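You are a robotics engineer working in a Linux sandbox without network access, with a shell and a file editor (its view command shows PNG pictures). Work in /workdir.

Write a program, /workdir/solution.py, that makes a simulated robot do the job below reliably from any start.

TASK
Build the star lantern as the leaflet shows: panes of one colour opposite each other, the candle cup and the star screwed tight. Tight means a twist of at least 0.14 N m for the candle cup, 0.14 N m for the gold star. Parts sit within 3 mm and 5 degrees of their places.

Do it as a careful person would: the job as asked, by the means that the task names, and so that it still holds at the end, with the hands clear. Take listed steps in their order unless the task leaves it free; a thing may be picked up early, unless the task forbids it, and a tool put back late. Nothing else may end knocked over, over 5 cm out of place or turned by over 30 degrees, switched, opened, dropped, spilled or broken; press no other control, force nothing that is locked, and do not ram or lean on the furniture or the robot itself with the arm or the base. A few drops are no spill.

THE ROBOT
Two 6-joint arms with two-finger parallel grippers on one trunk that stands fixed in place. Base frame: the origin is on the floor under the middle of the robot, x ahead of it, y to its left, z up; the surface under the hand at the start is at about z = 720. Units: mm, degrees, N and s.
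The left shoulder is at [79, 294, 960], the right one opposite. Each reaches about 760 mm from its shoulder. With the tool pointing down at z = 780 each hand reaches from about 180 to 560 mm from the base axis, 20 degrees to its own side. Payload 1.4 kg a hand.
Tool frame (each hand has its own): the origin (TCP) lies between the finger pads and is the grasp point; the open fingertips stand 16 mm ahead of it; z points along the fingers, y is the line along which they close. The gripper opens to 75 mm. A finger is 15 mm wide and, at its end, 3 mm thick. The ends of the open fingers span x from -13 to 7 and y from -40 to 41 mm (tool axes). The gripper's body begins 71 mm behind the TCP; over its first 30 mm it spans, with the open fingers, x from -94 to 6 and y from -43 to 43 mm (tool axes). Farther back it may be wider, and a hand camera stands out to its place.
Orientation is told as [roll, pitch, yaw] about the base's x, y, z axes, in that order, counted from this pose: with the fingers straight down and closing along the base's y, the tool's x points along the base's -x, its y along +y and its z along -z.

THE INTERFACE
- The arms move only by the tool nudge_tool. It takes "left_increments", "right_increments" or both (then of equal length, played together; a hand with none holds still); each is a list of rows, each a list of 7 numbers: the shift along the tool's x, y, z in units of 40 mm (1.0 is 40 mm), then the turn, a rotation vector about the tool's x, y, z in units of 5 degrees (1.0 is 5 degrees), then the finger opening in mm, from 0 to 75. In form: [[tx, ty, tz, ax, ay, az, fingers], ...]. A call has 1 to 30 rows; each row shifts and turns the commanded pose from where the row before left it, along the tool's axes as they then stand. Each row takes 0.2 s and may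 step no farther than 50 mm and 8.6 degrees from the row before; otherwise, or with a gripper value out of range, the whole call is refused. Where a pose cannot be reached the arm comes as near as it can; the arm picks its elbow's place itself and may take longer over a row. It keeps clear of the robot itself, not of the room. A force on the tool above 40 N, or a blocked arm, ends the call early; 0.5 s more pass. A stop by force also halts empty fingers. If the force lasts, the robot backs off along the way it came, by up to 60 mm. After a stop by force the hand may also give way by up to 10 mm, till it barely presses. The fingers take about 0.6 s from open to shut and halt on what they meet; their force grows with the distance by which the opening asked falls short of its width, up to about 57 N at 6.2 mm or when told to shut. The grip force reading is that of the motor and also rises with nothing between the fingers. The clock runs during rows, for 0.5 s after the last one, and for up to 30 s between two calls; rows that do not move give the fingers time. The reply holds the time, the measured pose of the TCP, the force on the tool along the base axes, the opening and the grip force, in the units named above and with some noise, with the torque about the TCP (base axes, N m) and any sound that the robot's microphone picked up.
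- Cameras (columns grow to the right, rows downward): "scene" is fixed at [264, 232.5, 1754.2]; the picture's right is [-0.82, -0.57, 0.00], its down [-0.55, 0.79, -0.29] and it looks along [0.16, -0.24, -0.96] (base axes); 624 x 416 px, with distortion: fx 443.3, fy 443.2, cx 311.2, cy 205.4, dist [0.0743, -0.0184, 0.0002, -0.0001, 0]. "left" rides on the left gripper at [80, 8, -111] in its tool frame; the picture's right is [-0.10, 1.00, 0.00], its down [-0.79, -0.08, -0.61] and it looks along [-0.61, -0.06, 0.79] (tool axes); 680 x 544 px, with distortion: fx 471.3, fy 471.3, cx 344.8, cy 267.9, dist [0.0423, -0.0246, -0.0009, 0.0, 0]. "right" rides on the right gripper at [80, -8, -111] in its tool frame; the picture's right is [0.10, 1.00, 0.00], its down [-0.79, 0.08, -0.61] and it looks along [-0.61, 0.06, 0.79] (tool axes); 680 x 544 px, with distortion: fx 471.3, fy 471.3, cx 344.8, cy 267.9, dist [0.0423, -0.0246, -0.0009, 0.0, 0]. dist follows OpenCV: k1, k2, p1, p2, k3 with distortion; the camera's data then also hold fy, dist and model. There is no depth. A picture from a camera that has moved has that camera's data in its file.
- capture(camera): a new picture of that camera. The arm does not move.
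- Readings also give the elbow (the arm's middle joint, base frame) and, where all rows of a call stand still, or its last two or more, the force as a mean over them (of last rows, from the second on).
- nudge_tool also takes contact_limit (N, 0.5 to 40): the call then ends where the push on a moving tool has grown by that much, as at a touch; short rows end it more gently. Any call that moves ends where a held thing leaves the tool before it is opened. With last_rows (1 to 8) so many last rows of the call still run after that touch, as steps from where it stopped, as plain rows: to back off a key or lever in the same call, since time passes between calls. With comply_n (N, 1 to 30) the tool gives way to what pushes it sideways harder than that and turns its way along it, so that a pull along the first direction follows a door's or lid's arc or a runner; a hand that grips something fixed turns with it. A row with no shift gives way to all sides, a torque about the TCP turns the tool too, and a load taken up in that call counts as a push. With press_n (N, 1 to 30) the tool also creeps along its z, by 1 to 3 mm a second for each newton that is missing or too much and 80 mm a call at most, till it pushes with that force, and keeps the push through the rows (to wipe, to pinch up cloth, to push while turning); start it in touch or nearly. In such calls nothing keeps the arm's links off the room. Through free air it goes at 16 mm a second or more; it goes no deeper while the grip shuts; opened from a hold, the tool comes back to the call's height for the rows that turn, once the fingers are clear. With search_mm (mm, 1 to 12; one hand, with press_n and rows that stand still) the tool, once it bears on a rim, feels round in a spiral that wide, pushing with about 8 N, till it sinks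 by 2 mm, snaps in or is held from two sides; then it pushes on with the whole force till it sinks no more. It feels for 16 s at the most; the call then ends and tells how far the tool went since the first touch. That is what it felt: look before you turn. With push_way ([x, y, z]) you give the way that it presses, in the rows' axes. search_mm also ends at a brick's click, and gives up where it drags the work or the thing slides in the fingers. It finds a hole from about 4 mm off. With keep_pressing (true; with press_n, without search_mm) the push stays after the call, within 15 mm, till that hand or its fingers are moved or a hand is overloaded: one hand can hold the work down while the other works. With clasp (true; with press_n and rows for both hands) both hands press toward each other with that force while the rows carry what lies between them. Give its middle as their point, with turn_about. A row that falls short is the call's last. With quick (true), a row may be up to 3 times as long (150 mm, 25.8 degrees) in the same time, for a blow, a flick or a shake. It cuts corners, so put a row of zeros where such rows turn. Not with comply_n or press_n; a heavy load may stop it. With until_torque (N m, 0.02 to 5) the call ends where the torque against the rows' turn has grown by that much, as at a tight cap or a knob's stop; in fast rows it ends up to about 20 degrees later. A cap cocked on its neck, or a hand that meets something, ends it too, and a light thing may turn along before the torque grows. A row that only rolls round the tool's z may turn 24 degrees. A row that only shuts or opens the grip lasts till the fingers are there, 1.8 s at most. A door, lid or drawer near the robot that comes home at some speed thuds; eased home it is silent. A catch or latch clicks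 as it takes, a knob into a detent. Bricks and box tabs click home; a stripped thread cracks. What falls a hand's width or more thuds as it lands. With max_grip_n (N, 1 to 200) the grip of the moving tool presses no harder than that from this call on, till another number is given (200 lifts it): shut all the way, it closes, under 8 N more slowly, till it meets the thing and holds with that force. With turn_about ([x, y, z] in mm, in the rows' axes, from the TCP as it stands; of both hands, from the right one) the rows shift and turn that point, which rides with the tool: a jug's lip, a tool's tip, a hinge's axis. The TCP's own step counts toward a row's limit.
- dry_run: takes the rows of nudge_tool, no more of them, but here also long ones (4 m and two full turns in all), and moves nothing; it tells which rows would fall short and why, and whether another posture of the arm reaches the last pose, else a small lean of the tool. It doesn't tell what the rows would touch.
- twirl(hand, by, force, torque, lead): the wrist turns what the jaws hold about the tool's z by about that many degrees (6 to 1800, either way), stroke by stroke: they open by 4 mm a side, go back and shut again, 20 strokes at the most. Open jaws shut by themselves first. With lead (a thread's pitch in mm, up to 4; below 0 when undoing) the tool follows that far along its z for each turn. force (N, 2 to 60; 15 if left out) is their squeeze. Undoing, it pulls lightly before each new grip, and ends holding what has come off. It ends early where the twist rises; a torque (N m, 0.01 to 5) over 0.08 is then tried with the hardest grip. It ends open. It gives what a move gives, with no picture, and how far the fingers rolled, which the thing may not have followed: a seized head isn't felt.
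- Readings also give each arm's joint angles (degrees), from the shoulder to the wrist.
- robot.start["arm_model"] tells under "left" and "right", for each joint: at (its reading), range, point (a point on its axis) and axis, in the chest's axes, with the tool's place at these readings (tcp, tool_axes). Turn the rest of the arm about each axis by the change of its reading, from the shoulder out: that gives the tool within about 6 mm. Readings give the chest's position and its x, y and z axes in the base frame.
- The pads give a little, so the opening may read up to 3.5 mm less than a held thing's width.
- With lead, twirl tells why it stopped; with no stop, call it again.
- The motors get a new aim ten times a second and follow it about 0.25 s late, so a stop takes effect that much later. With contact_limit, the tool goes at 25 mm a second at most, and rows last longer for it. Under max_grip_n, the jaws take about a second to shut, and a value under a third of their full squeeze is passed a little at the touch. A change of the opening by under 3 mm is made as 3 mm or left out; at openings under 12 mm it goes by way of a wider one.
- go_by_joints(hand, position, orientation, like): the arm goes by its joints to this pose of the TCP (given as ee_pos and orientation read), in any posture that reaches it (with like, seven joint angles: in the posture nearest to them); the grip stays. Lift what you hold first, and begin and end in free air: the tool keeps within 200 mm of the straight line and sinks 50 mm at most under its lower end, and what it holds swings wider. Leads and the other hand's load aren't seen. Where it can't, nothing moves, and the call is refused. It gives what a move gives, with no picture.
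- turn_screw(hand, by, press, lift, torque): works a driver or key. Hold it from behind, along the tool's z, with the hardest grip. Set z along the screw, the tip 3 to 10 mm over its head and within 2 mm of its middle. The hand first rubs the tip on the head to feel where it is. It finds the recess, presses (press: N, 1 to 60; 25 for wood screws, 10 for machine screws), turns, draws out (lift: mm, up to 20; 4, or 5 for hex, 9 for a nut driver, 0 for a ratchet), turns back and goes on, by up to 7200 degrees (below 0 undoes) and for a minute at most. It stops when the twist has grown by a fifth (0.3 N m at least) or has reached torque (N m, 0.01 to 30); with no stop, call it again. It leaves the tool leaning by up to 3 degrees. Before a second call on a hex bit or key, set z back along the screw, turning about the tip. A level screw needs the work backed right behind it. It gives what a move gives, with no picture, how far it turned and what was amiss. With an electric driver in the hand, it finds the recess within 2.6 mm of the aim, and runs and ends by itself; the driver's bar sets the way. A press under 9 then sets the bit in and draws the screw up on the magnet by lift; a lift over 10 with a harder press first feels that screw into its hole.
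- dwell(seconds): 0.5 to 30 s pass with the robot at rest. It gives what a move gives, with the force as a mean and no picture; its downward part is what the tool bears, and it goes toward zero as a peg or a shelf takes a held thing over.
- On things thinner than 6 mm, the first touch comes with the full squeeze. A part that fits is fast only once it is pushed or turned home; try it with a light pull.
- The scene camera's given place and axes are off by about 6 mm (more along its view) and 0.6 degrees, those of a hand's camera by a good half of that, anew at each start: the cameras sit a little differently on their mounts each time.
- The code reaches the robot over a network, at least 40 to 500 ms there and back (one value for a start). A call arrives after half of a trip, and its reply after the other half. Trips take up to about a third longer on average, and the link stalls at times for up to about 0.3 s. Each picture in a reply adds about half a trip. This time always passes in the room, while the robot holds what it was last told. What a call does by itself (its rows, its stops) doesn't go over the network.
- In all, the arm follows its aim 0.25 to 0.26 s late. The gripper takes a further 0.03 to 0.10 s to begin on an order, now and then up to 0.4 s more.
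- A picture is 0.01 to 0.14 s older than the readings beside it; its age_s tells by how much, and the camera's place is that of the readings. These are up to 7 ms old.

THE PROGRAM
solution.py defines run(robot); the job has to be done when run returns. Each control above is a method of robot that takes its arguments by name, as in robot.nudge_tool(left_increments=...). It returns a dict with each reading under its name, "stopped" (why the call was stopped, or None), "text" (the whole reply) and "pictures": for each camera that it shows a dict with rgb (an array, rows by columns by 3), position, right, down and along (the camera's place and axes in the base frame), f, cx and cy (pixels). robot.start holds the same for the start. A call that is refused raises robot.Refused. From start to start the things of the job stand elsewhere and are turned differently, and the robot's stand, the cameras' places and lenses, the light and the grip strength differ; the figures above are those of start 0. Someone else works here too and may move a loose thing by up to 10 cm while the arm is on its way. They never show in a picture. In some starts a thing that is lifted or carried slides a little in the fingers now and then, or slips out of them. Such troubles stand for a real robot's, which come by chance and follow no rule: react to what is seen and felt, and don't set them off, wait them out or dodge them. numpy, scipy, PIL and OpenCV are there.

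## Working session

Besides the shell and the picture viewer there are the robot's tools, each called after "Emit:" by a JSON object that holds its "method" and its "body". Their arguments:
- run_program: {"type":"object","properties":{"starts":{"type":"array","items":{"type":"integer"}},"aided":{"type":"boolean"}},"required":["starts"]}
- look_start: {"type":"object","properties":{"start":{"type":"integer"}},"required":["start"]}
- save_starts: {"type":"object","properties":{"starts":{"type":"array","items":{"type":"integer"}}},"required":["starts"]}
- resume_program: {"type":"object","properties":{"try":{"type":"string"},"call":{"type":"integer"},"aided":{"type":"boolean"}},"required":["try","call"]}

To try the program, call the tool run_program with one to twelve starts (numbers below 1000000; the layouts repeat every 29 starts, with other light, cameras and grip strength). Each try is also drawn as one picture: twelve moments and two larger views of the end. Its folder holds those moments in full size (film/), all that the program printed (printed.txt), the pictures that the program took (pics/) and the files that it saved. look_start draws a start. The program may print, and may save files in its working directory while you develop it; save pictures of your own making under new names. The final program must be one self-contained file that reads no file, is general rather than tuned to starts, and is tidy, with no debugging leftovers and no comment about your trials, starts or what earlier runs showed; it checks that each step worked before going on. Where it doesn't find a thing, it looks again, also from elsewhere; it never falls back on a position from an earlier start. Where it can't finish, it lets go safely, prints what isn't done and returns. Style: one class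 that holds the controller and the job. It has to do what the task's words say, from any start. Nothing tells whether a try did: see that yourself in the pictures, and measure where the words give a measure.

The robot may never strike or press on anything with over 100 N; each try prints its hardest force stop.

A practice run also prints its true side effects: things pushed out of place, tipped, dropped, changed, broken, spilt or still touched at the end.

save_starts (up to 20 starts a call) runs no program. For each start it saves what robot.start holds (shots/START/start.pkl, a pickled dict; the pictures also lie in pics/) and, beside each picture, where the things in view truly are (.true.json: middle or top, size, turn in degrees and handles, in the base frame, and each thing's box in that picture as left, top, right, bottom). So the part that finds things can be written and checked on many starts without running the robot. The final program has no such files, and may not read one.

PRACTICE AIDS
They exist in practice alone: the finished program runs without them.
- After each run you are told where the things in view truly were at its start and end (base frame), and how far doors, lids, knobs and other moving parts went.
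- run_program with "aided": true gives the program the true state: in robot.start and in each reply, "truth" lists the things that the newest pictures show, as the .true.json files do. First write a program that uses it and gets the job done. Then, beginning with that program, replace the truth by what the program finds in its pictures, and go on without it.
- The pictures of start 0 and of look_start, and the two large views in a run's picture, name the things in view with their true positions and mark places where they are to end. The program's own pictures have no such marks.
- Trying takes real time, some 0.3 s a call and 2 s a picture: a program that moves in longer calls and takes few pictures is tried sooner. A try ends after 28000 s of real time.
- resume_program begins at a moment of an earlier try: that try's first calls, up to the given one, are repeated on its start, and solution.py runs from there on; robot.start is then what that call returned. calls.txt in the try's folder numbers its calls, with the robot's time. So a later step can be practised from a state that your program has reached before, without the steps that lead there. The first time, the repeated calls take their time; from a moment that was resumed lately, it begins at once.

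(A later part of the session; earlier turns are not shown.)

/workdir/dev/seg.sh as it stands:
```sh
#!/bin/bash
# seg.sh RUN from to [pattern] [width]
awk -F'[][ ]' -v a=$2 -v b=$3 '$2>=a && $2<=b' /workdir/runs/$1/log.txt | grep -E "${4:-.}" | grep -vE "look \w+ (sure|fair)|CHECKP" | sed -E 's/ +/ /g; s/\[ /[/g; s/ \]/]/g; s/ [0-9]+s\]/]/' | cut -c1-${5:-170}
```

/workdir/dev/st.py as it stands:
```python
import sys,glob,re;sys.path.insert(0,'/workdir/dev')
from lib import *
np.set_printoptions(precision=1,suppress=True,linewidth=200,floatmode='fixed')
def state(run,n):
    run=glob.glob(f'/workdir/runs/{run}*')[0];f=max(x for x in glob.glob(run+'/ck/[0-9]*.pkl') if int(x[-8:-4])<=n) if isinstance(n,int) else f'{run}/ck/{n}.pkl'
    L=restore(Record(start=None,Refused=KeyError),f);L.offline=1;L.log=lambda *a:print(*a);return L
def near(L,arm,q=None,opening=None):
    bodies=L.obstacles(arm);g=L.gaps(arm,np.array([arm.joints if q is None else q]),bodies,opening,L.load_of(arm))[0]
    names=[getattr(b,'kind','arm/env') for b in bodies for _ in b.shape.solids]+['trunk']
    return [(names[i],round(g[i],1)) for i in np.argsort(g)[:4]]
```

```bash
cd /workdir; cat src/e_choose.py src/e_grip.py
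```

```text
    # ---------------------------------------------------------------- choosing grips

    @staticmethod
    def poise(postures):
        """How far postures are from a stretched elbow or a folded wrist. Below a third the joints get unsteady."""
        return np.sin(np.radians(np.minimum(postures[..., 2] + 76.2, 90))) * np.tanh(2.3 * np.cos(np.radians(postures[..., 4])))

    def ease(self, arm, tools, width, rises, bodies, steady=0.2):
        """How well the arm can take some tool poses, come and go with open fingers, and rise with shut ones."""
        stages = [tools @ pose(-back * Z) for back in (20, STAND_OFF, 0)] + [lifted(tools, rise) for rise in rises]
        postures = self.reach(arm, np.array(stages))
        leeway, poise = self.leeway(postures).min(0), np.nan_to_num(self.poise(postures[2:-1]).min(0))
        room = np.where((leeway > 1) & (poise > steady), 8.0, 0)
        caution = [1 if body.shape.cloud is None else 0.5 for body in bodies for _ in body.shape.solids] + [1]
        for number, stage in enumerate(postures):
            fine = room > 1
            if fine.any():
                gaps = self.gaps(arm, stage[fine], bodies, width + SPARE * (number < 3))
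                room[fine] = np.minimum(room[fine], 1 + ((gaps - 1) * caution).min(1))
        merit = np.sqrt(room.clip(0) / 8) + 0.5 * np.sqrt(leeway.clip(0, 20) / 20) + 4 * poise.clip(0, 0.45) - 1.3
        return np.where(room > 1, merit, -np.inf)

    def rate_grips(self, arm, parts, places, rises, wanted=slice(None), turns=None, steady=0.2):
        """For each grip, how well it suits one of some parts in one or more places, and which alike turn it needs."""
        way, bodies = HANDLING[parts[0].kind], self.obstacles(arm, parts * (len(parts) == 1), partner=False)
        turns = way.turns if turns is None else turns
        turned = places[..., None, :, :] @ turns
        scores = np.full((*turned.shape[:-2], len(way.grips)), -np.inf)
        scores[..., wanted] = self.ease(arm, turned[..., None, :, :] @ way.grips[wanted], way.width, rises, bodies, steady)
        scores[turned[..., 2, 2] < -0.9] = -np.inf
        return scores.max(-2), turns[scores.argmax(-2)]

    @staticmethod
    def approaches(part):
        """The ways onto a seat: where the part meets the lantern and where it is let go, in the seat's frame, and a cost.

        A pane that cannot be held all the way slides the rest. One that cannot be held upright is set in leaning.
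        """
        mouth = pose(HANDLING[part.kind].entry * Z)
        ways = [(mouth, np.eye(4), 0)]
        if part.kind == 'pane':
            ways += [(mouth, pose(height * Z), height / 80) for height in (8, 16, 24, 32, 45, 65, 90)]
            ways += [(mouth @ spun(lean, X),) * 2 + (2 + abs(lean) / 4,) for lean in (*range(8, 37, 4), -8, -12, -16)]
        return ways

    def ways_to_fit(self, parts, seat, takes):
        """For each arm, how well each grip suits the seat, by the best approach that one of the takes allows, if any."""
        part, best = parts[0], (-np.inf,)
        way, turns = HANDLING[part.kind], np.array(all_round(12)) if part.kind == 'star' else None
        for (steady, risk), (mouth, berth, cost) in itertools.product(
                ((0.33, 0), (0.2, 12)) if part.kind == 'pane' else [(0.2, 0)], self.approaches(part)):
            if best[0] < 4.2 - cost - risk:
                depth = mouth[2, 3] - berth[2, 3]
                rises = [*np.arange(0, depth + 1, 40), depth + way.gap, depth + way.hover]
                fits = [self.rate_grips(arm, parts, seat @ berth, rises, turns=turns, steady=steady) for arm in self.arms]
                direct = max((take.scores + fits[take.side][0] + way.merits).max() for take in takes)
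                score = max(direct, max(scores.max() for scores, _ in fits) - 99) - cost - risk
                best = max(best, (score, mouth, berth, fits), key=lambda entry: entry[0])
        if best[0] == -np.inf:
            raise Setback(f'the seat of the {part.kind} is out of reach')
        return best[1:]

    def ways_to_take(self, parts):
        """For each part and arm, how well each grip suits. A part that is in a hand has only the grip nearest to its own."""
        way, takes = HANDLING[parts[0].kind], []
        for side, arm in enumerate(self.arms):
            if arm.held:
                apart = inverse(way.turns[:, None] @ way.grips) - arm.grasp
                apart = np.linalg.norm(apart[..., :3, :3], axis=(2, 3)) + np.linalg.norm(apart[..., :3, 3], axis=2) / 100
                return [Record(side=side, part=arm.held, turns=way.turns[apart.argmin(0)],
                               scores=np.where(apart.min(0) == apart.min(), 2.0, -np.inf))]
        for side, part in itertools.product((0, 1), parts):
            scores, turns = self.rate_grips(self.arms[side], [part], part.pose, [self.lift_for(part)])
            outer = np.linalg.norm((part.pose - self.base.pose)[:2, 3]) / 250 - 1 if part.kind == 'post' else 0
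            takes.append(Record(side=side, part=part, scores=scores + outer, turns=turns))
        return takes

    def pair_up(self, takes, puts):
        """The best grip that serves both for taking a part and for putting it somewhere."""
        totals = [take.scores + puts[take.side][0] + HANDLING[take.part.kind].merits for take in takes]
        totals = totals + self.unrest * self.random.normal(size=np.shape(totals))
        number, index = np.unravel_index(np.argmax(totals), np.shape(totals))
        take = takes[number]
        return Record(score=totals[number][index], arm=self.arms[take.side], part=take.part, taken=take.turns[index],
                      grip=HANDLING[take.part.kind].grips[index], turn=puts[take.side][1][index])

    def free_places(self, parts, count):
        """Random batches of poses on the board in which one of some parts may be set down well clear of other things."""
        bodies = [Record(shape=shape(solids=[solid for solid in body.shape.solids if solid[:, 2].max() > 0]), pose=body.pose)
                  for body in self.resting_things(parts * (len(parts) == 1))]
        stances = np.array(self.ways_to_rest(parts[0], self.board.pose[:3, 3], 15, safe=True))
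        cloud, found = np.concatenate([*parts[0].shape.solids, parts[0].shape.cloud[::4]]), np.zeros((0, 4, 4))
        for _ in range(3000):
            places = self.random.choice(stances, 40)
            places[:, :2, 3] += self.random.uniform((-205, -380), (100, 380), (40, 2))
            points = cloud @ places[:, :3, :3].transpose(0, 2, 1) + places[:, None, :3, 3]
            x, y, z = np.moveaxis(placed(inverse(self.board.pose), points), -1, 0)
            within = (((x > -209) & (x < 118) | (z > 8)) & (np.abs(y) < 412) & (x < 130)).all(1)
            points[..., 2] = self.board.pose[2, 3] + 4
            found = np.r_[found, places[within & (self.room(points, np.zeros(len(cloud)), bodies).min(1) > 14)]]
            while len(found) >= count:
                yield found[:count]
                found = found[count:]

    def free_sockets(self, part):
        """The poses in which a part may be stuck into an empty socket of its rack."""
        rack = RACKS.get(part.kind, Record(sockets=[]))
        return [self.board.pose @ socket @ turn for socket in rack.sockets for turn in all_round(rack.turns) if not any(
            np.linalg.norm((body.pose - self.board.pose @ socket)[:2, 3]) < 20 for body in self.resting_things())]

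    def detour(self, parts, takes, fits):
        """Plans to put a part somewhere where it can be gripped anew, in a way that suits its seat."""
        way, best = HANDLING[parts[0].kind], (-np.inf, None)
        wanted = [np.isfinite([fits[side][0]] + [take.scores for take in takes if take.side == side]).any(0) for side in (0, 1)]

        def rated(places):
            return [self.rate_grips(arm, parts, places, [way.lift], mask) for arm, mask in zip(self.arms, wanted)]

        def better(places, cost):
            puts = rated(places)
            there = np.max([puts[take.side][0] + take.scores + way.merits for take in takes], (0, 2))
            onward = np.max([put[0] + fit[0] + way.merits for put, fit in zip(puts, fits)], (0, 2))
            scores = np.minimum(there, np.where(onward > -np.inf, onward, there - 9)) - cost
            return max(best, (scores.max(), places[scores.argmax()]), key=lambda entry: entry[0])

        if not any(np.isfinite(take.scores).any() for take in takes):
            raise Setback(f'no grip reaches the {parts[0].kind}')
        sockets, batch = self.free_sockets(parts[0]), 6000 // (len(way.turns) * np.sum(wanted)) + 1
        best = better(np.array(sockets), 1) if sockets else best
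        for count, places in enumerate(itertools.islice(self.free_places(parts, batch), 80 * bool(way.stances))):
            best = better(places, 0)
            if best[0] > 3.1 - count / 40:
                break
        if best[0] == -np.inf:
            raise Setback(f'there is no place to grip the {parts[0].kind} anew')
        plan = self.pair_up(takes, rated(best[1]))
        plan.score, plan.place = best[0], best[1] @ plan.turn
        return plan

    def plan(self, parts, seat):
        """Chooses a part, an arm and a grip: for the seat or, failing that, for a place where it can be gripped anew."""
        takes = self.ways_to_take(parts)
        mouth, berth, fits = self.ways_to_fit(parts, seat, takes)
        plan = self.pair_up(takes, fits)
        plan.mouth, plan.berth, plan.place = mouth @ plan.turn, berth @ plan.turn, None
        return plan if plan.score > -np.inf else self.detour(parts, takes, fits)

    def plan_ahead(self, part):
        """Plans to move a part now if it will be hard to get at beside the finished lantern. Gives None otherwise."""
        takes, present = self.ways_to_take([part]), self.things
        future = [Record(shape=SHAPES[kind], pose=self.base.pose @ spun(90 * turn) @ SEATS[kind])
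                  for kind, count in (('post', 4), ('pane', 4), ('frame', 1), ('roof', 1)) for turn in range(count)]
        try:
            self.things = [self.board, self.base, *future]
            later = self.ways_to_take([part])
            fits = self.ways_to_fit([part], self.base.pose @ SEATS[part.kind], later)[2]
            if self.pair_up(later, fits).score > 2.4:
                return None
            self.things = present + future
            return self.detour([part], takes, fits)
        except Setback:
            return None
        finally:
            self.things = present

    # ---------------------------------------------------------------- taking hold

    def measure(self, views, part, loose=()):
        """Finds a part near its guessed pose in each view by itself, then fits it to all of them at once."""
        free, matches, best = [part, *loose], [], (0, part.pose)
        marks = free + [body for body in self.resting_things(free) if body.firm]
        shift, turn = np.sqrt([part.spread.diagonal()[:3].max(), part.spread.diagonal()[3:5].max()])
        for view in views:
            part.pose = part.guess
            distance = np.linalg.norm(view.pose[:3, 3] - placed(part.pose, part.shape.middle * Z))
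            radius = 4 + 2.5 * min(shift + turn, 14) * view.focal[0] / distance
            found = self.match(view, [part], part, self.draws(part, 10), radius, self.known([part])) > 0.5
            best = max(best, (part.score * min(part.marks, 100), part.pose), key=lambda entry: entry[0])
            matches += [self.matched(view, body, own, 1) for body, own in zip(marks, self.outlines(view, marks, self.known(marks)))
                        if len(own[0]) and (found if body is part else view.fair)]
        part.pose = best[1]
        for width in (12, 4):
            self.solve(matches, [*views, *free], width)
        self.fit(views, marks, [*views, *free], self.known(marks), (2, 1.4, 1, 0.8))
        if part.kind == 'post' and part.score > 0.6:
            self.face_grooves(views, part)

    def face_grooves(self, views, post):
        """Turns a post's model about its axis, so that its grooves lie where the views show dark lines."""
        grid, votes = np.array([[(-9.9, y, z) for z in range(22, 136, 6)] for y in (-7, -5, -1.2, 0, 1.2, 5, 7)]), np.zeros(4)
        for view, turn in itertools.product(views, range(4)):
            face = post.pose @ spun(90 * turn)
            points = placed(face, grid)
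            sight = points[3, 9] - view.pose[:3, 3]
            shown = self.visible(view, points.reshape(-1, 3), self.known()).reshape(7, -1).all(0)
            if shown.sum() > 4 and view.focal[0] * (sight @ face[:3, 0]) / (sight @ sight) > 0.7:
                pixels = self.project(view, points[:, shown]).astype(np.float32)
                light = np.log(cv2.remap(view.image, pixels, None, cv2.INTER_LINEAR).sum(2) + 20)
                darkness = np.median(np.minimum(light[:2].mean(0), light[5:].mean(0)) - light[2:5].min(0))
                votes[turn] += np.clip(darkness - 0.25, -0.25, 0.5)
        post.pose = post.pose @ spun(90 * (votes + np.roll(votes, 1) + (0.15, 0, 0, 0)).argmax())

    def confirm(self, view, part):
        """Fits a part at rest anew, close to where it was or else a little farther off. Tells whether it is there."""
        before, upright = part.pose, part.pose[2, 2] > 0.9
        doubt = {'post': spread(0.5, (0.5, 0.5, 1.5)), 'pane': spread((1.5, 1, 0.4), (1, 0.4, 1)), 'star': spread(2.5, 3.5)}
        doubt = doubt.get(part.kind if upright or part.kind == 'star' else None, spread((3, 3, 0.4), (0.3, 0.3, 3)))
        for part.spread, least in ((doubt, 0.55), (9 * doubt, 0.55), (spread(5, 8), 0.64)):
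            part.guess = before
            self.measure([view], part)
            part.firm = part.score > least and part.marks > 25
            if part.firm:
                return True
        part.pose = before
        return False

    def aim(self, arm, tool, point, slack, tries=10):
        """Brings the tool to a nearby pose, with a point that rides on it within some slack."""
        goal = self.reach(arm, tool)
        if np.isnan(goal).any():
            raise Setback('out of reach')
        self.anchor(arm)
        if (np.abs(goal - arm.joints) > 1.2).any():
            self.slide(arm, tool)
        return self.trim(arm, goal, point, slack, tries)

    def open_wide(self, arm):
        """Opens an empty hand fully if there is room, which clears its camera's view."""
        if not arm.held and arm.opening < 75 and self.clearance(arm, arm.joints[None], self.obstacles(arm), 75)[0] > 4:
            self.fingers(arm, 75)

    def come_up(self, arm, tool, width):
        """Takes the open hand to where it stands off from a grip."""
        goal = self.reach(arm, tool @ pose(-STAND_OFF * Z))
        if np.isfinite(goal).all() and self.clearance(arm, goal[None], self.obstacles(arm, partner=False), arm.opening)[0] < 10:
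            self.fingers(arm, width + SPARE)
        self.travel(arm, goal)
        self.open_wide(arm)

    def take(self, arm, part, grip):
        """Grips a part, after a look at it from close by, and lifts it."""
        way, expected = HANDLING[part.kind], part.pose
        self.park(self.other(arm))
        self.come_up(arm, part.pose @ grip, way.width)
        view = self.look(arm, [part])
        shown = len(self.outlines(view, [part], self.known([part]))[0][0]) > 40
        if shown and not self.confirm(view, part):
            raise Setback(f'the {part.kind} is not where it was')
        if np.abs(difference(part.pose @ grip, expected @ grip)).max() > 9:
            raise Setback(f'the {part.kind} has shifted')
        tool = self.tool(arm) @ arm.mount @ inverse(view.pose) @ part.pose @ grip
        self.fingers(arm, way.width + SPARE)
        self.slide(arm, lifted(tool, 1.5))
        self.aim(arm, tool, tool[:3, 3], np.diag([0.5, 0.8, 0.6, 0.6, 0.5, 0.6]) @ self.in_axes(tool))
        off = difference(np.eye(4), inverse(self.tool(arm)) @ tool)
        if np.abs(off).max() < 5:
            self.fingers(arm, 0, 60)
        part.origin = part.pose
        arm.held, arm.grasp = part, inverse(grip @ moved(np.eye(4), off * (1, 0, 1, 0, 1, 0)))
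        if not -4.5 < arm.width - way.width < 3:
            self.let_go(arm)
            part.firm = False
            raise Setback(f'the grip on the {part.kind} has missed')
        arm.grasp_doubt, arm.stop = spread((1.5, 0.5, 1.5), (0.7, 2, 0.7)), None
        self.slide(arm, lifted(self.tool(arm), self.lift_for(part)))
        self.see_grasp(arm)

    def on_lantern(self, part):
        return np.abs(placed(inverse(self.base.pose), placed(part.pose, part.shape.middle * Z))[:2]).max() < 65

    def lift_for(self, part):
        """How far a part has to rise to come clear. A pane between the posts has to rise above them."""
        between = part.kind == 'pane' and self.on_lantern(part)
        return max(HANDLING[part.kind].lift, between * (self.base.pose[2, 3] + 166 - part.pose[2, 3]))

    def check_hold(self, arm):
        """Raises a setback if the hand has lost its part."""
        part, stop, arm.stop = arm.held, arm.stop, None
        if part and (arm.width < HANDLING[part.kind].width - 6 or 'held thing left' in str(stop)):
            arm.held, part.pose, part.firm = None, part.origin, False
            self.fingers(arm, HANDLING[part.kind].width + SPARE)
            raise Setback(f'the {part.kind} has slipped out of the hand')

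    def set_down(self, arm, place):
        """Sets the held part down on the board, or sticks it into its rack."""
        part, way = arm.held, HANDLING[arm.held.kind]
        if part.kind in RACKS and place[2, 2] > 0.9:
            self.claim(arm, place[None])
            self.enter(arm, lifted(place, RACKS[part.kind].depth), None)
        else:
            self.travel(arm, self.reach(arm, lifted(place, way.lift) @ inverse(arm.grasp)))
            self.look(arm)
            self.see_grasp(arm)
            tool = lifted(place, 5) @ inverse(arm.grasp)
            self.slide(arm, lifted(tool, 1))
            self.aim(arm, tool, tool[:3, 3], np.diag([0.2, 0.2, 0.4, 0.7, 0.7, 0.3]))
        self.slide(arm, lifted(place, -3) @ inverse(arm.grasp), 0.25)
        self.let_go(arm)
        part.pose, arm.soon = place, []
        self.confirm(self.look(arm, [part]), part)

    @staticmethod
    def in_axes(frame):
        return np.kron(np.eye(2), frame[:3, :3].T)

    def see_grasp(self, arm):
        """Finds how the held part sits between the fingers, in the hand's own picture."""
        view, part = self.snap(arm.name), arm.held
        view.pose = self.tool(arm) @ arm.mount
        self.screen(arm, view)
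        part.guess, part.spread = part.pose, self.held_spread(arm, 0)
        self.match(view, [part], part, self.draws(part, 12), 20, keep=4)
        if part.score > 0.45 and part.marks > 20:
            arm.grasp = inverse(self.tool(arm)) @ part.pose
        self.carry_along(arm)
        return view

    def held_spread(self, arm, share=1.0):
        """How doubtful the held part's pose is: by its seat in the fingers, and by the arm's errors."""
        tool, foot = self.tool(arm), arm.held.pose[:3, 3]
        lever = np.eye(6)
        lever[:3, 3:] = np.radians(np.cross(np.eye(3), foot - tool[:3, 3])).T
        lever = lever @ self.in_axes(tool).T
        return lever @ arm.grasp_doubt @ lever.T + share * self.tool_doubt(arm, foot)

    def let_go(self, arm):
        """Opens the fingers and draws them away from the part."""
        part, arm.held, arm.bias = arm.held, None, np.zeros(6)
        self.relax(arm)
        self.fingers(arm, HANDLING[part.kind].width + SPARE)
        self.play(arm, [arm.aimed] * 2)
        self.slide(arm, self.tool(arm) @ pose(-STAND_OFF * Z))
        self.open_wide(arm)
```

```bash
cd /workdir; cat dev/devrun.py; cat dev/build.sh; cat t/panes.py t/full.py; cat tmp/e3.py; ls runs | tail -15
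```

```text
exec(open('/workdir/dev/dv.py').read())
KIND={'short candle':'candle','grooved post':'post','red pane':'pane','green pane':'pane','top frame':'frame','tin roof':'roof','candle cup':'cup','gold star':'star','lantern base':'base'}
class Counted:
    def __init__(s,robot,n=0): s.r=robot;s.n=n;s.start=robot.start;s.Refused=robot.Refused;s.truth={};s.log=None
    def __getattr__(s,k):
        f=getattr(s.r,k)
        def g(**kw):
            try: r=f(**kw)
            except s.Refused as e:
                if s.log: s.log('REFUSED',k,str(e)[:300])
                raise
            s.n+=1
            if isinstance(r,dict):
                if r.get('stopped') and s.log: s.log('STOP',k,r['stopped'])
                if 'truth' in r: s.last_truth=r['truth']
                t=r.get('text','')
                if s.log and r.get('sound'): s.log('SOUND',r.get('sound'))
            return r
        return g
class Dev(LanternBuilder):
    loud=1
    def log(s,*a):
        if s.loud:
          with open('log.txt','a') as f: print(f'[{s.robot.n} {s.reply.get("time",0):.0f}s]',*[np.round(x,2) if isinstance(x,(float,np.floating,np.ndarray)) else x for x in a],file=f)
    def say(s,*a):
        s.log(*a);print(*[np.round(x,2) if isinstance(x,(float,np.floating,np.ndarray)) else x for x in a])
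    def follow(s,arm,path,*a,**k):
        r=super().follow(arm,path,*a,**k);d=arm.joints-np.array(path)[-1]
        if r and (np.abs(d)>2).any(): s.log('SHORT',arm.name,d,'goal',np.array(path)[-1],s.reply['text'].split('\n')[0][:250])
        return r
    def play(s,arm,aims,**k):
        if s.reply.get('time',0)>getattr(s,'limit',1e9): raise TimeoutError('time limit')
        a0,q0,n=arm.aimed,arm.joints,s.robot.n;r=super().play(arm,aims,**k)
        if not getattr(s,'offline',0):
            with open('plays.pkl','ab') as f: pickle.dump(dict(n=n,arm=arm.name,a0=a0,q0=q0,aims=np.array(aims),q1=arm.joints,raw=s.reply[arm.name+'_joint angles'],ok=r,held=arm.held and arm.held.kind,tag=getattr(s,'tag',None),F=s.reply[arm.name+'_wrist_force'],T=s.reply[arm.name+'_wrist_torque'],w=arm.width,t=s.reply['time'],text=s.reply['text'].split('\ntime')[0][:300] if not s.reply['text'].startswith('time') else '',rest=s.resting(arm,q0)-q0,kick=arm.kick.copy()),f)
        return r
    def note(s,*a): s.log('NOTE',*a)
    def report(s,w): s.log('REPORT',w);print(s.robot.n,w)
    def plan(s,parts,seat):
        t=time.process_time();P=super().plan(parts,seat);z=P.grip[:3,2]
        s.log('PLAN',P.part.kind,P.arm.name,P.score,'grip',P.grip[:3,3],'tilt %.0f'%np.degrees(np.arccos(-z[2])),'via' if P.place is not None else 'berth h%.0f lean%.0f'%(P.berth[2,3],np.degrees(np.arccos(P.berth[2,2]))),'cpu %.0f'%(time.process_time()-t));return P
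    def plan_ahead(s,part):
        t=time.process_time();P=super().plan_ahead(part);s.log('AHEAD',P and (P.arm.name,round(P.score,1),(P.place-s.base.pose)[:2,3].round()),'cpu %.0f'%(time.process_time()-t));return P
    def find(s,view,part,near=None):
        r=super().find(view,part,near);s.log('  find',part.kind,view.name,r,getattr(part,'merit',0),'true',s.true(part));return r
    def over_mouth(s,arm,mouth,gap):
        s.mouth=mouth;s.log('  line',gap,difference(arm.held.pose,mouth));return super().over_mouth(arm,mouth,gap)
    def swing(s,arm,*a):
        n=s.robot.n;super().swing(arm,*a);s.off(arm,s.mouth,f'SWUNG{s.robot.n-n}')
    def swing_in(s,arm,*a):
        r=super().swing_in(arm,*a);s.off(arm,s.mouth,f'IN {r}');return r
    def splayed(s,arm,posts):
        r=super().splayed(arm,posts);s.log('SPLAY',r);return r
    def face_grooves(s,views,post):
        p=post.pose;super().face_grooves(views,post)
        if abs(difference(p,post.pose)).max()>1: s.log('GROOVES',difference(post.pose,p))
    def sits(s,part,seat,supports,views):
        r=super().sits(part,seat,supports,views);s.log('  sits',r,part.score,part.marks,[(round(float(b.score),2),b.marks) for b in supports]);return r
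    def observe(s,arm,supports,*a):
        v=super().observe(arm,supports,*a)
        if getattr(s,'mouth',None) is not None: s.log('   obs',difference(arm.held.pose,s.mouth),'base',difference(s.base.pose,s.board.pose)[[0,1,5]],*[difference(b.pose,s.base.pose@b.seat)[3:] for b in supports or []])
        return v
    def slide(s,arm,goal,*a,**k):
        r=super().slide(arm,goal,*a,**k)
        if getattr(s,'film',0):
            s.log('  slid',difference(s.tool(arm),goal),'F',np.array(s.reply[arm.name+'_wrist_force']),'w',arm.width);s.look(s.other(arm))
        return r
    def tip_up(s,arm):
        s.film=0
        try: super().tip_up(arm)
        finally: s.film=0
    def let_go(s,arm):
        if getattr(s,'mouth',None) is not None: s.off(arm,s.mouth,'LETGO')
        s.mouth=None;super().let_go(arm)
    def check_seat(s,arm,part,seat,supports):
        try: super().check_seat(arm,part,seat,supports)
        finally: s.log('SEAT',part.kind,part.score,None if part.pose is None else difference(part.pose,s.base.pose@seat))
    def take(s,arm,part,grip):
        super().take(arm,part,grip);s.log('TOOK',part.kind,arm.width,s.reply[arm.name+'_grip_force'])
        if getattr(s,'weigh',0) and part.kind in ('frame','roof','pane'):
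            s.slide(arm,lifted(s.tool(arm),25));s.anchor(arm);q=arm.joints;a=s.resting(arm,q);b=s.band(arm,q)*(0,0,0,1,0,0);e=[]
            for w in (1,-1):
                s.play(arm,[*np.linspace(arm.aimed,a+w*2.2*b,8)[1:],a+w*2.2*b]);e.append((arm.aimed-a-(arm.joints-q))[3])
            s.relax(arm);per=s.lean(arm,q,Z,placed(part.pose,part.shape.middle*Z))[3];s.log('WEIGH',part.kind,HANDLING[part.kind].weight+np.mean(e)/per,'per',per,'half',(e[0]-e[1])/2,b[3])
    def job(s,start=0,stop=99,skip=()):
        for k,(name,step) in enumerate(s.steps(),-1):
            if start<=k<stop and k not in skip:
                if k>=0: s.check(f'step{k}')
                s.log('STEP',k,name,'cpu %.0f'%time.process_time(),'MB',__import__('resource').getrusage(0).ru_maxrss//1024)
                try:
                    if not s.persist(step): s.say('FAILED',k,name);return
                except Exception as e:
                    import traceback;s.log('CRASH',traceback.format_exc()[-1200:]);s.say('CRASH',k,repr(e)[:80]);return
        s.check(f'step{min(stop,k+1)}');s.say('done',s.robot.n,'calls',s.reply['time'],'s cpu %.0f'%time.process_time())
    def keep(s,view,bodies=None):
        os.makedirs('v',exist_ok=True)
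        bodies=s.known() if bodies is None else bodies
        pts=[s.project(view,placed(b.pose,m[0])) for b,m in zip(bodies,s.outlines(view,bodies,[],3))]
        pickle.dump((view.shot,view.name,np.concatenate(pts).astype(np.float32),s.project(view,np.array(getattr(s,'focus',None) if getattr(s,'focus',None) is not None else s.base.pose[:3,3]))),open(f'v/{view.n:04d}.pkl','wb'))
    def snap(s,name):
        s.check(f'{s.robot.n:04d}',True);v=super().snap(name);v.n=s.robot.n;v.shot=s.robot.shots=vars(s.robot).get('shots',-1)+1;return v
    def look(s,arm,unsure=()):
        t=time.process_time();p=s.tool(arm)@arm.mount;v=super().look(arm,unsure)
        s.log('look',arm.name,'sure' if v.sure else 'fair' if v.fair else 'UNSURE',v.score,v.marks,'chg',difference(v.pose,p),'cpu %.1f'%(time.process_time()-t));s.keep(v);return v
    def measure(s,views,b,loose=()):
        p=b.guess;super().measure(views,b,loose);s.focus=placed(b.pose,b.shape.middle*Z)
        s.log('  measure',b.kind,b.score,b.marks,'chg',difference(b.pose,p),'vague',s.vagueness(b),'true',s.true(b))
        for v in views: s.keep(v)
    def see_grasp(s,arm):
        p=arm.grasp;v=super().see_grasp(arm);b=arm.held;s.focus=s.tool(arm)[:3,3];s.log('  grasp',b.score,b.marks,'chg',difference(arm.grasp,p),'w',arm.width);s.keep(v,[b]);return v
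    def trim(s,arm,goal,point,weights,tries=10):
        n=s.robot.n;j=s.jacobian(arm,goal,point);m=j@(goal-arm.joints);s.tag='trim';r=super().trim(arm,goal,point,weights,tries);s.tag=None
        s.log('  trim',r,s.robot.n-n,m,'->',j@(goal-arm.joints));return r
    def off(s,arm,seat,tag=''):
        s.log('  off',tag,difference(arm.held.pose,seat),'F',np.array(s.reply[arm.name+'_wrist_force']),'aim-q',arm.aimed-s.resting(arm,arm.joints),'w',arm.width)
    def true(s,part):
        """truth of the nearest thing of that kind in the newest picture: centre relative to the base, tilt, yaw"""
        th=getattr(s.robot,'last_truth',None) if 'last_truth' in vars(s.robot) else None
        if not th or part.pose is None: return None
        if isinstance(th,dict): th=th.get('things',th)
        c=[t for t in th if KIND.get(t['name'])==part.kind]
        if not c or getattr(s,'B',None) is None: return None
        mine=pose(s.B)@inverse(s.board.pose)@part.pose
        t=min(c,key=lambda t:np.linalg.norm(np.array(t['centre'])-mine[:3,3]-part.shape.middle*mine[:3,2]))
        return str(np.round(np.array(t['centre'])-placed(mine,(0,0,t['size'][2]/2)),1))+f" t{t.get('tilt')} y{t.get('yaw')}"
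    def check(s,name,quiet=False):
        if getattr(s,'offline',0): return
        os.makedirs('ck',exist_ok=True)
        st={k:v for k,v in vars(s).items() if k!='robot'};st['reply']={k:v for k,v in s.reply.items() if k!='pictures'};st['n']=s.robot.n;st['shots']=vars(s.robot).get('shots',-1)+1
        class P(pickle.Pickler):
            def persistent_id(p,o):
                for k,v in SHAPES.items():
                    if o is v: return k
        with open(f'ck/{name}.pkl','wb') as f: P(f).dump(st)
        if not quiet: s.log('CHECKPOINT',name,s.robot.n)
def restore(robot,path):
    class U(pickle.Unpickler):
        def persistent_load(p,k): return SHAPES[k]
    st=U(open(path,'rb')).load();L=Dev.__new__(Dev);L.robot=Counted(robot,st.pop('n'));vars(L).update(st);L.unrest=0;[vars(b).setdefault('gap',4*(b.kind in THREADED and b.seat is None)) for b in L.things];[vars(a).setdefault(k,v) for a in L.arms for k,v in dict(adrift=False,bias=np.zeros(6),motors=a.joints).items()];[vars(a).update(wear=np.ones(6),kick=np.tile([1.4,1.15,1.15,1.1,1.2,1.15],(2,1))) for a in L.arms if not hasattr(a,'wear')];L.robot.log=L.log;return L
def begin(robot):
    L=Dev(Counted(robot));L.robot.log=L.log
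    p=[t['centre'] for t in robot.start.get('truth',[]) if t['name']=='grooved post']
    if p: p=min(p,key=lambda c:c[1]);L.B=np.array([p[0]+130,p[1]-200,729])
    return L
def pics_of(run):
    import glob
    return [f for f in sorted(glob.glob(run+'/pics/*.png'),key=lambda f:int(os.path.basename(f).split('_')[0])) if not os.path.basename(f).startswith('000_')]
def replay(run,n):
    """the state just before the capture that is call n, with a robot that hands out the run's pictures from there on"""
    import json
    files=pics_of(run)
    def capture(camera):
        f=files[L.shots];L.shots+=1;d=json.load(open(f[:-3]+'json'));assert camera in f,(camera,f)
        return {'pictures':{camera:{**d,'rgb':cv2.imread(f)[...,::-1]}}}
    L=restore(Record(start=None,Refused=KeyError,capture=capture),f'{run}/ck/{n-1:04d}.pkl');L.offline=1
    L.log=lambda *a:print(*[np.round(x,2) if isinstance(x,(float,np.floating,np.ndarray)) else x for x in a]);L.keep=lambda *a,**k:0
    return L

def plays(run):
    out=[]
    with open(run+'/plays.pkl','rb') as f:
        while True:
            try: out.append(pickle.load(f))
            except EOFError: return out
#!/bin/bash
# usage: build.sh script.py  (dev build)   |  build.sh final
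cd /workdir/src
F="a_head.py a_const.py a_parts.py b0_init.py b_kin.py b_arm.py b_plan.py c_vision.py c_look.py $(ls d_*.py e_*.py f_*.py 2>/dev/null)"
if [ "$1" = final ]; then cat $F z_run.py > ../solution.py; else cat $F ../dev/devrun.py ../$1 > ../solution.py; fi
cat $F ../dev/devrun.py > ../dev/lib.py
python -m py_compile ../solution.py && wc -l ../solution.py
def run(robot):
    L=begin(robot);L.limit=2100;L.job(-1,8,skip=(0,1,2,3))
    if all(p.seat is not None for p in L.posts):
        try:
            L.log('STEP putback')
            P=L.plan([p for p in L.panes if p.colour=='green'],L.base.pose@SEATS['pane']);L.fetch(P)
            L.travel(P.arm,L.reach(P.arm,pose((0,60,110))@L.tool(P.arm)))
        except Setback as e: L.say('prep',e)
        L.say('putback',L.persist(L.put_back))
        L.job(8,12)
def run(robot):
    L=begin(robot);L.limit=4000;L.job(-1)
import sys,re,glob;sys.path.insert(0,'/workdir/dev')
from lib import *
np.set_printoptions(precision=1,suppress=True,linewidth=200,sign=' ',floatmode='fixed')
for run in sorted(glob.glob('/workdir/runs/03[23]_*')):
    step=None;obs=None;lean=0;cases=[]
    for l in open(run+'/log.txt'):
        if ' STEP ' in l: step=l.split('STEP')[1].split()[0]
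        m=re.search(r'lean(\d+)',l)
        if m: lean=int(m[1])
        m=re.match(r'\[(\d+) .* measure pane',l)
        if m and 'tipped' not in (obs or ()): pass
        m=re.match(r'\[(\d+) .* SWUNG',l)
        if m: sw=int(m[1])
        m=re.match(r'\[(\d+) .* SEAT pane ([\d.]+)',l)
        if m and step=='8' and lean: cases.append((sw+1,lean,float(m[2])))
    for n,lean,sc in cases:
        if not os.path.exists(f'{run}/ck/{n-1:04d}.pkl'): print(run[-11:],n,lean,'no look');continue
        L=replay(run,n);L.log=lambda *a:0
        arms=[a for a in L.arms if a.held]
        if not arms: print(run[-11:],n,'not held');continue
        arm=arms[0];part=arm.held;w=L.other(arm)
        posts=sorted([p for p in L.posts if np.linalg.norm((p.pose-part.pose)[:2,3])<65],key=lambda p:p.pose[1,3])
        v=L.look(w,posts);part.guess,part.spread=part.pose,spread(1.5,0.3)
        L.measure([v],part,L.loosen([]));s=''
        for p in posts:
            up=p.guess=L.base.pose@p.seat;p.pose=up;p.spread=spread(0.3,(2,2,1.5));L.measure([v],p)
            top=placed(p.pose,142*Z);loc=placed(inverse(part.pose),top);hor=(top-part.pose[:3,3])[:2]
            s+=f' | s{p.score:.2f} {p.marks} mv{(top-placed(up,142*Z))[:2]} lap {54-abs(loc[0]):.1f} acr {hor@unit(np.cross(Z,part.pose[:3,0]))[:2]:.1f}'
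        eye=placed(inverse(part.pose),v.pose[:3,3])-(0,0,63)
        print(run[-11:],n,lean,'seat',sc,'phi %.0f'%np.degrees(np.arctan2(abs(eye[1]),abs(eye[0]))),'p%.2f'%part.score,s,flush=True)
032_start50
032_start54
032_start55
032_start57
033_start58
033_start59
033_start60
033_start61
033_start62
033_start67
033_start68
033_start83
033_start84
033_start86
034_start59
```

```bash
cd /workdir; cat dev/pp.py; python dev/pp.py 033_start86 718 769 | cut -c1-230; dev/seg.sh 033_start86 716 775 'line|trim|IN |SWUNG|REPORT' 150
```

```text
import sys;sys.path.insert(0,'/workdir/dev')
from lib import *
np.set_printoptions(precision=2,suppress=True,linewidth=200,sign=' ',floatmode='fixed')
P=plays('/workdir/runs/'+sys.argv[1]);a,b=int(sys.argv[2]),int(sys.argv[3])
for p in P:
    if a<=p['n']<=b:
        if p['tag']=='trim': print(p['n'],'pulse',p['aims'][0]-p['rest']-p['q0'],'want',p['aims'][-1]-p['rest']-p['q0'],'gone',p['q1']-p['q0'],p['text'])
        else: print(p['n'],len(p['aims']),'q',p['q1'].round(0),'aim-q',p['aims'][-1]-p['rest']-p['q1'],p['text'])
719 8 q [  5.00  48.00 -38.00 -42.00  60.00  81.00] aim-q [ 0.00  2.63 -0.34  0.55  0.00  0.06] 
720 2 q [  5.00  48.00 -38.00 -42.00  60.00  81.00] aim-q [ 0.00  0.00  0.13  0.00  0.00 -0.03] 
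721 5 q [  5.00  48.00 -41.00 -40.00  60.00  81.00] aim-q [ 0.00  0.11  0.91 -0.36 -0.00 -0.02] 
725 pulse [-0.97  3.27  1.75  0.00  0.00 -1.42] want [-0.09  0.48  0.31  0.01  0.00 -0.37] gone [-0.29  1.40  0.50 -0.01  0.09 -0.39] 
726 pulse [ 0.95 -2.98  0.00  0.00  0.00  1.10] want [ 0.13 -0.87 -0.00 -0.01 -0.00  0.23] gone [ 0.21  0.00 -1.16  0.86  0.00  0.00] 
727 pulse [ 0.00 -2.84  0.00  0.00  0.00  1.24] want [ 0.00 -0.37 -0.00 -0.00 -0.00  0.20] gone [ 0.06 -0.08  0.06 -0.06  0.00  0.00] 
728 pulse [-0.89 -2.93  0.00  0.00  0.00  1.31] want [-0.11 -0.33 -0.00 -0.00 -0.00  0.12] gone [-0.01  0.02 -0.18  0.22  0.00  0.08] 
729 pulse [-0.97 -3.16  0.00  0.00  0.00  1.41] want [-0.10 -0.27 -0.00 -0.00 -0.00  0.18] gone [-0.20 -0.79  0.27  0.03  0.00  0.37] 
730 pulse [ 0.00  2.62  0.00  0.00  0.00  1.32] want [ 0.00  0.32  0.00  0.00  0.00  0.19] gone [-0.10  0.67 -1.04  0.31  0.25  0.92] 
731 pulse [ 0.87  0.00  1.80  0.00  0.00 -1.97] want [ 0.09  0.00  0.43  0.01  0.00 -0.84] gone [ 0.03  0.00  0.47 -0.82  0.22 -0.85] 
732 pulse [ 0.00  0.00  1.77  0.00  0.00 -1.93] want [ 0.00  0.00  0.42  0.01  0.00 -0.81] gone [ 0.00 -0.02  0.06 -0.13  0.03 -0.48] 
736 5 q [  5.00  47.00 -37.00 -44.00  60.00  80.00] aim-q [ 0.09  0.61 -1.20  1.44 -0.37 -0.02] 
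737 pulse [ 0.00  0.00  0.00  0.00  0.00 -1.98] want [ 0.00  0.00  0.00  0.00  0.00 -0.72] gone [ 0.00 -0.03  0.01 -0.14  0.00 -0.59] 
738 pulse [ 0.00  0.00  1.79  0.00  0.00  0.00] want [ 0.00  0.00  0.28  0.00  0.00 -0.00] gone [ 0.00 -0.03  0.87 -1.63  0.58  0.00] 
739 pulse [-1.06  0.00  1.56  1.95  0.00 -1.83] want [-0.22  0.00  0.31  0.54  0.00 -0.54] gone [-0.43 -0.19  0.65 -0.25  0.81 -0.02] 
740 pulse [-0.84  0.00  1.52  0.00  0.00 -2.21] want [-0.12  0.00  0.42  0.01  0.00 -0.67] gone [-0.29 -0.04  0.67 -1.41  0.32 -0.48] 
741 pulse [ 0.00 -3.15  1.63  2.32  0.00 -2.05] want [ 0.00 -0.47  0.61  0.61  0.00 -0.45] gone [ 0.00 -1.38  1.69  0.54 -0.38 -0.88] 
742 pulse [ 0.96  0.00  0.00  0.00  0.00  2.85] want [ 0.11 -0.00 -0.00 -0.00 -0.00  1.66] gone [ 0.09 -0.03  0.06  0.30 -0.14  1.71] 
743 pulse [ 0.95  0.00  0.00  0.00  0.00  1.66] want [ 0.09 -0.00 -0.00 -0.00 -0.00  0.69] gone [ 0.03 -0.02  0.07 -0.04 -0.14  0.62] 
744 pulse [ 1.03  0.00  0.00  0.00  0.00  0.00] want [ 0.11  0.00  0.00  0.00  0.00  0.00] gone [ 0.00 -0.01  0.05 -0.06 -0.04  0.04] 
748 8 q [  5.00  48.00 -38.00 -42.00  59.00  81.00] aim-q [-0.09  1.04 -1.45  1.18  0.93  0.21] 
749 pulse [ 1.29  0.00  0.00  0.00  0.00  0.00] want [ 0.25  0.00  0.00  0.00  0.00  0.00] gone [ 0.54 -0.06  0.07 -0.15 -0.00  0.00] 
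750 pulse [-0.89  0.00  0.00  0.00  0.00 -1.50] want [-0.24  0.00  0.00  0.00  0.00 -0.17] gone [-0.18  0.00  0.01  0.00 -0.04 -0.17] 
751 pulse [-0.71  0.00  0.00  0.00  0.00  0.00] want [-0.06  0.00  0.00  0.00  0.00  0.00] gone [-0.00 -0.04  0.26 -0.54  0.00  0.00] 
752 pulse [ 0.00  0.00  0.00  0.00  0.00 -1.99] want [ 0.00  0.00  0.00  0.00  0.00 -0.58] gone [ 0.00  0.00 -0.00 -0.13 -0.02 -0.59] 
753 pulse [ 0.00  0.00  0.87  0.00  0.00  0.00] want [ 0.00  0.00  0.21  0.00  0.00 -0.00] gone [-0.01  0.02 -0.06  0.00  0.00  0.00] 
754 pulse [ 0.00  0.00  1.15  0.00  0.00  0.00] want [ 0.00  0.00  0.27  0.00  0.00 -0.00] gone [ 0.00  0.00  0.01 -0.01 -0.00  0.00] 
755 pulse [ 0.00  0.00  1.34  0.00  0.00  0.00] want [ 0.00  0.00  0.26  0.00  0.00 -0.00] gone [ 0.00 -0.01  0.10 -0.19 -0.02  0.00] 
756 pulse [ 0.00  0.00  1.57  0.00  0.00  0.00] want [ 0.00  0.00  0.39  0.00  0.00 -0.00] gone [ 0.00 -0.03  0.19 -0.43  0.00  0.00] 
760 pulse [ 0.00  0.00  0.00  0.00  0.00 -2.16] want [ 0.00  0.00  0.00  0.00  0.00 -0.73] gone [ 0.00  0.00 -0.02  0.38 -0.39 -1.17] 
761 pulse [ 0.95  0.00  0.00  0.00  0.00  1.87] want [ 0.07 -0.00 -0.00 -0.00 -0.00  0.83] gone [ 0.06  0.00  0.00  0.03  0.00  0.79] 
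762 pulse [ 0.00  0.00  0.00  0.00  0.00  1.08] want [ 0.00 -0.00 -0.00 -0.00 -0.00  0.16] gone [ 0.02  0.00 -0.01  0.28  0.00  0.03] 
763 pulse [ 0.00  0.00  0.00  0.00  0.00  1.77] want [ 0.00 -0.00 -0.00 -0.00 -0.00  0.62] gone [ 0.00 -0.01  0.00  0.11  0.00  0.61] 
764 pulse [ 0.00  0.00  0.00  0.00  0.00  1.35] want [ 0.00 -0.00 -0.00 -0.00 -0.00  0.27] gone [ 0.00  0.00 -0.00  0.00 -0.02  0.51] 
765 pulse [ 0.00  0.00  0.00  0.00  0.00 -1.32] want [ 0.00  0.00  0.00  0.00  0.00 -0.21] gone [ 0.01 -0.01 -0.01  0.00  0.00 -0.17] 
766 pulse [ 0.00  0.00  0.00  0.00  0.00 -1.15] want [ 0.00  0.00  0.00  0.00  0.00 -0.05] gone [ 0.00  0.00  0.00  0.00  0.00 -0.07] 
767 pulse [ 0.00  0.00  0.00  0.00  0.00  0.92] want [ 0.00 -0.00 -0.00 -0.00 -0.00  0.01] gone [ 0.00  0.00  0.00  0.00  0.00 -0.00] 
[717] trim False 8 [0.22 -1.95 -3.39 -0.1 0.75 -0.61] -> [0.23 -1.25 -1.21 0.46 0.67 -0.45]
[719] line 7 [0.72 0.86 7.39 -0.44 -1.31 0.31]
[720] off SWUNG1 [0.93 0.91 0.35 -0.46 -0.89 0.28] F [-2.5 -1.1 2.9] aim-q [0. 2.63 -0.34 0.54 -0. 0.06] w 2.1
[720] off IN False [0.93 0.91 0.35 -0.46 -0.89 0.28] F [-2.5 -1.1 2.9] aim-q [0. 2.63 -0.34 0.54 -0. 0.06] w 2.1
[724] line 7 [3.36 1.45 14.78 -0.47 -1.77 0.14]
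[733] trim False 8 [-2.73 -1.44 -8.46 0.54 1.16 -0.13] -> [-3.02 -0.58 -2.46 0.02 0.24 0.02]
[735] line 7 [3.08 0.57 8.84 0.1 -0.89 0.72]
[745] trim False 8 [-2.06 -0.72 -2.67 -0.37 0.82 -0.11] -> [-0.42 1.87 -1.64 -1.17 1.44 -0.21]
[747] line 7 [0.82 -1.1 7.59 1.33 -1.99 -0.21]
[757] trim False 8 [-1.17 2.86 -2.08 0.68 0.63 0.49] -> [-3.02 -0.91 -2.21 0.53 0.96 0.5]
[759] line 7 [3.7 1.09 8.52 -0.46 -1.72 0.06]
[768] trim False 8 [-1.91 -0.92 -1.45 0.56 0.88 -0.05] -> [0.14 0.13 0.45 1.06 0.62 -0.13]
[770] line 7 [0.86 0.47 6.18 -1.03 -1.19 0.04]
[771] off SWUNG1 [-0.59 0.33 -5.67 -1.15 -0.05 0.06] F [-2.3 -0.3 1.6] aim-q [0. 1.95 0.1 -0.06 -0. 0.] w 2.1
[773] off IN False [-2.73 1.36 -5.19 -2.12 -0.09 2.57] F [-2.3 -0.3 1.6] aim-q [0. 1.95 0.1 -0.06 -0. 0.01] w 2.1
```

```bash
cd /workdir; dev/seg.sh 033_start86 716 775 'look|obs' 170; cat dev/zf.py; python dev/zf.py 033_start86:718,723,734,746,758,769 120 110
```

```text
[719] obs [0.6 0.61 7.39 -0.44 -1.31 0.41] base [0.16 -0.25 0.67] [-0.48 -0.14 1.2] [-0.13 -0.1 -0.15]
[724] obs [4.13 1.24 15.2 -0.47 -1.77 0.26] base [0.05 -0.19 0.64] [-0.22 -0.24 1.18] [-0.17 -0.1 -0.16]
[735] obs [3.68 0.44 8.92 0.11 -0.89 -0.04] base [0.06 -0.24 0.56] [-0.2 0.23 -0.03] [-0.23 -0.11 0.68]
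[747] obs [0.47 -1.19 7.54 1.33 -2. 0.28] base [0.12 -0.27 0.65] [-0.18 -0.09 -0.26] [-0.11 -0.12 0.53]
[759] obs [4.19 0.98 8.59 -0.45 -1.72 -0.59] base [0.12 -0.4 0.55] [-0.25 0.3 -0.28] [-0.19 -0.12 0.61]
[770] obs [0.57 0.14 6.14 -1.03 -1.18 0.29] base [0.09 -0.52 0.45] [-0.08 0.07 -0.08] [-0.2 -0.11 0.62]
[773] obs [-2.73 1.36 -5.19 -2.12 -0.09 2.57] base [0.15 -0.34 0.62] [-0.09 -0.05 0.03] [0.18 -0.16 0.72]
# zf.py run:n,... : zoom on the held part's foot in the picture of call n (raw | overlay)
import sys;sys.path.insert(0,'/workdir/dev')
from st import *
out=[];r=int(sys.argv[2]) if len(sys.argv)>2 else 100;ry=int(sys.argv[3]) if len(sys.argv)>3 else 36
for a in sys.argv[1].split(','):
    run,n=a.split(':');n=int(n);run=glob.glob(f'/workdir/runs/{run}*')[0]
    L=state(os.path.basename(run),n);arm=[a for a in L.arms if a.held][0];w=L.other(arm)
    shot,name,pts,_=pickle.load(open(f'{run}/v/{n:04d}.pkl','rb'));im=cv2.imread(pics_of(run)[shot])
    v=Record(pose=L.tool(w)@w.mount,**w.lens);c=L.project(v,arm.held.pose[:3,3]).astype(int)
    x0,y0=np.clip(c[0]-r,0,680-2*r),np.clip(c[1]-ry,0,544-2*ry);sc=680/(2*r)
    im=cv2.resize(im[y0:y0+2*ry,x0:x0+2*r],None,fx=sc,fy=sc,interpolation=cv2.INTER_CUBIC);o=im.copy()
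    for u in (pts-(x0,y0)+0.5)*sc-0.5: cv2.circle(o,tuple((u*8).astype(int)),7,(255,0,255),-1,cv2.LINE_AA,3)
    row=np.ascontiguousarray(np.c_[im[::-1,::-1].transpose(2,0,1),o[::-1,::-1].transpose(2,0,1)].transpose(1,2,0));cv2.putText(row,a,(3,14),0,0.5,(255,0,0),1);out.append(row)
cv2.imwrite('/workdir/tmp/m.png',np.concatenate(out))Traceback (most recent call last):
  File "/workdir/dev/zf.py", line 6, in <module>
    run,n=a.split(':');n=int(n);run=glob.glob(f'/workdir/runs/{run}*')[0]
    ^^^^^
ValueError: not enough values to unpack (expected 2, got 1)
```

```bash
cd /workdir; ls runs/033_start86/v | tr '\n' ' ' | grep -o '07[1-7][0-9]' | tr '\n' ' '; cat dev/sv.py; python dev/sv.py 033_start86 718,723,734,746,758,769 170 500 3
```

```text
0718 0719 0723 0724 0734 0735 0746 0747 0758 0759 0769 0770 0772 0773 # sv.py run n1,n2,.. [radius px around focus (0 = whole)] [cell size] [cols] : overlays of saved looks -> tmp/m.png
import sys,pickle,glob,os,cv2,numpy as np
run=glob.glob(f'/workdir/runs/{sys.argv[1]}*')[0];ns=[int(x) for x in sys.argv[2].split(',')]
r=int(sys.argv[3]) if len(sys.argv)>3 else 0;cell=int(sys.argv[4]) if len(sys.argv)>4 else 680;cols=int(sys.argv[5]) if len(sys.argv)>5 else 2
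files=[f for f in sorted(glob.glob(run+'/pics/*.png'),key=lambda f:int(os.path.basename(f).split('_')[0])) if not os.path.basename(f).startswith('000_')]
out=[]
for n in ns:
    shot,name,pts,focus=pickle.load(open(f'{run}/v/{abs(n):04d}.pkl','rb'));im=cv2.imread(files[shot]);h,w=im.shape[:2]
    if r: x0,y0=int(np.clip(focus[0]-r,0,w-2*r)),int(np.clip(focus[1]-r,0,h-2*r));im=im[y0:y0+2*r,x0:x0+2*r]
    else: x0=y0=0
    sc=cell/im.shape[1];im=cv2.resize(im,None,fx=sc,fy=sc,interpolation=cv2.INTER_CUBIC)
    if n>0:
      for u in (pts-(x0,y0)+0.5)*sc-0.5: cv2.circle(im,tuple((u*8).astype(int)),7 if sc>1.4 else 4,(255,0,255),-1,cv2.LINE_AA,3)
    if name!='scene': im=np.ascontiguousarray(im[::-1,::-1])
    cv2.putText(im,f'{n} {name}',(3,14),0,0.5,(255,255,0),1);out.append(im)
h=max(i.shape[0] for i in out);W=np.zeros((h*((len(out)+cols-1)//cols),cell*min(cols,len(out))+2,3),np.uint8)
for j,i in enumerate(out): W[j//cols*h:j//cols*h+i.shape[0],j%cols*cell:j%cols*cell+i.shape[1]]=i
cv2.imwrite('/workdir/tmp/m.png',W)
```

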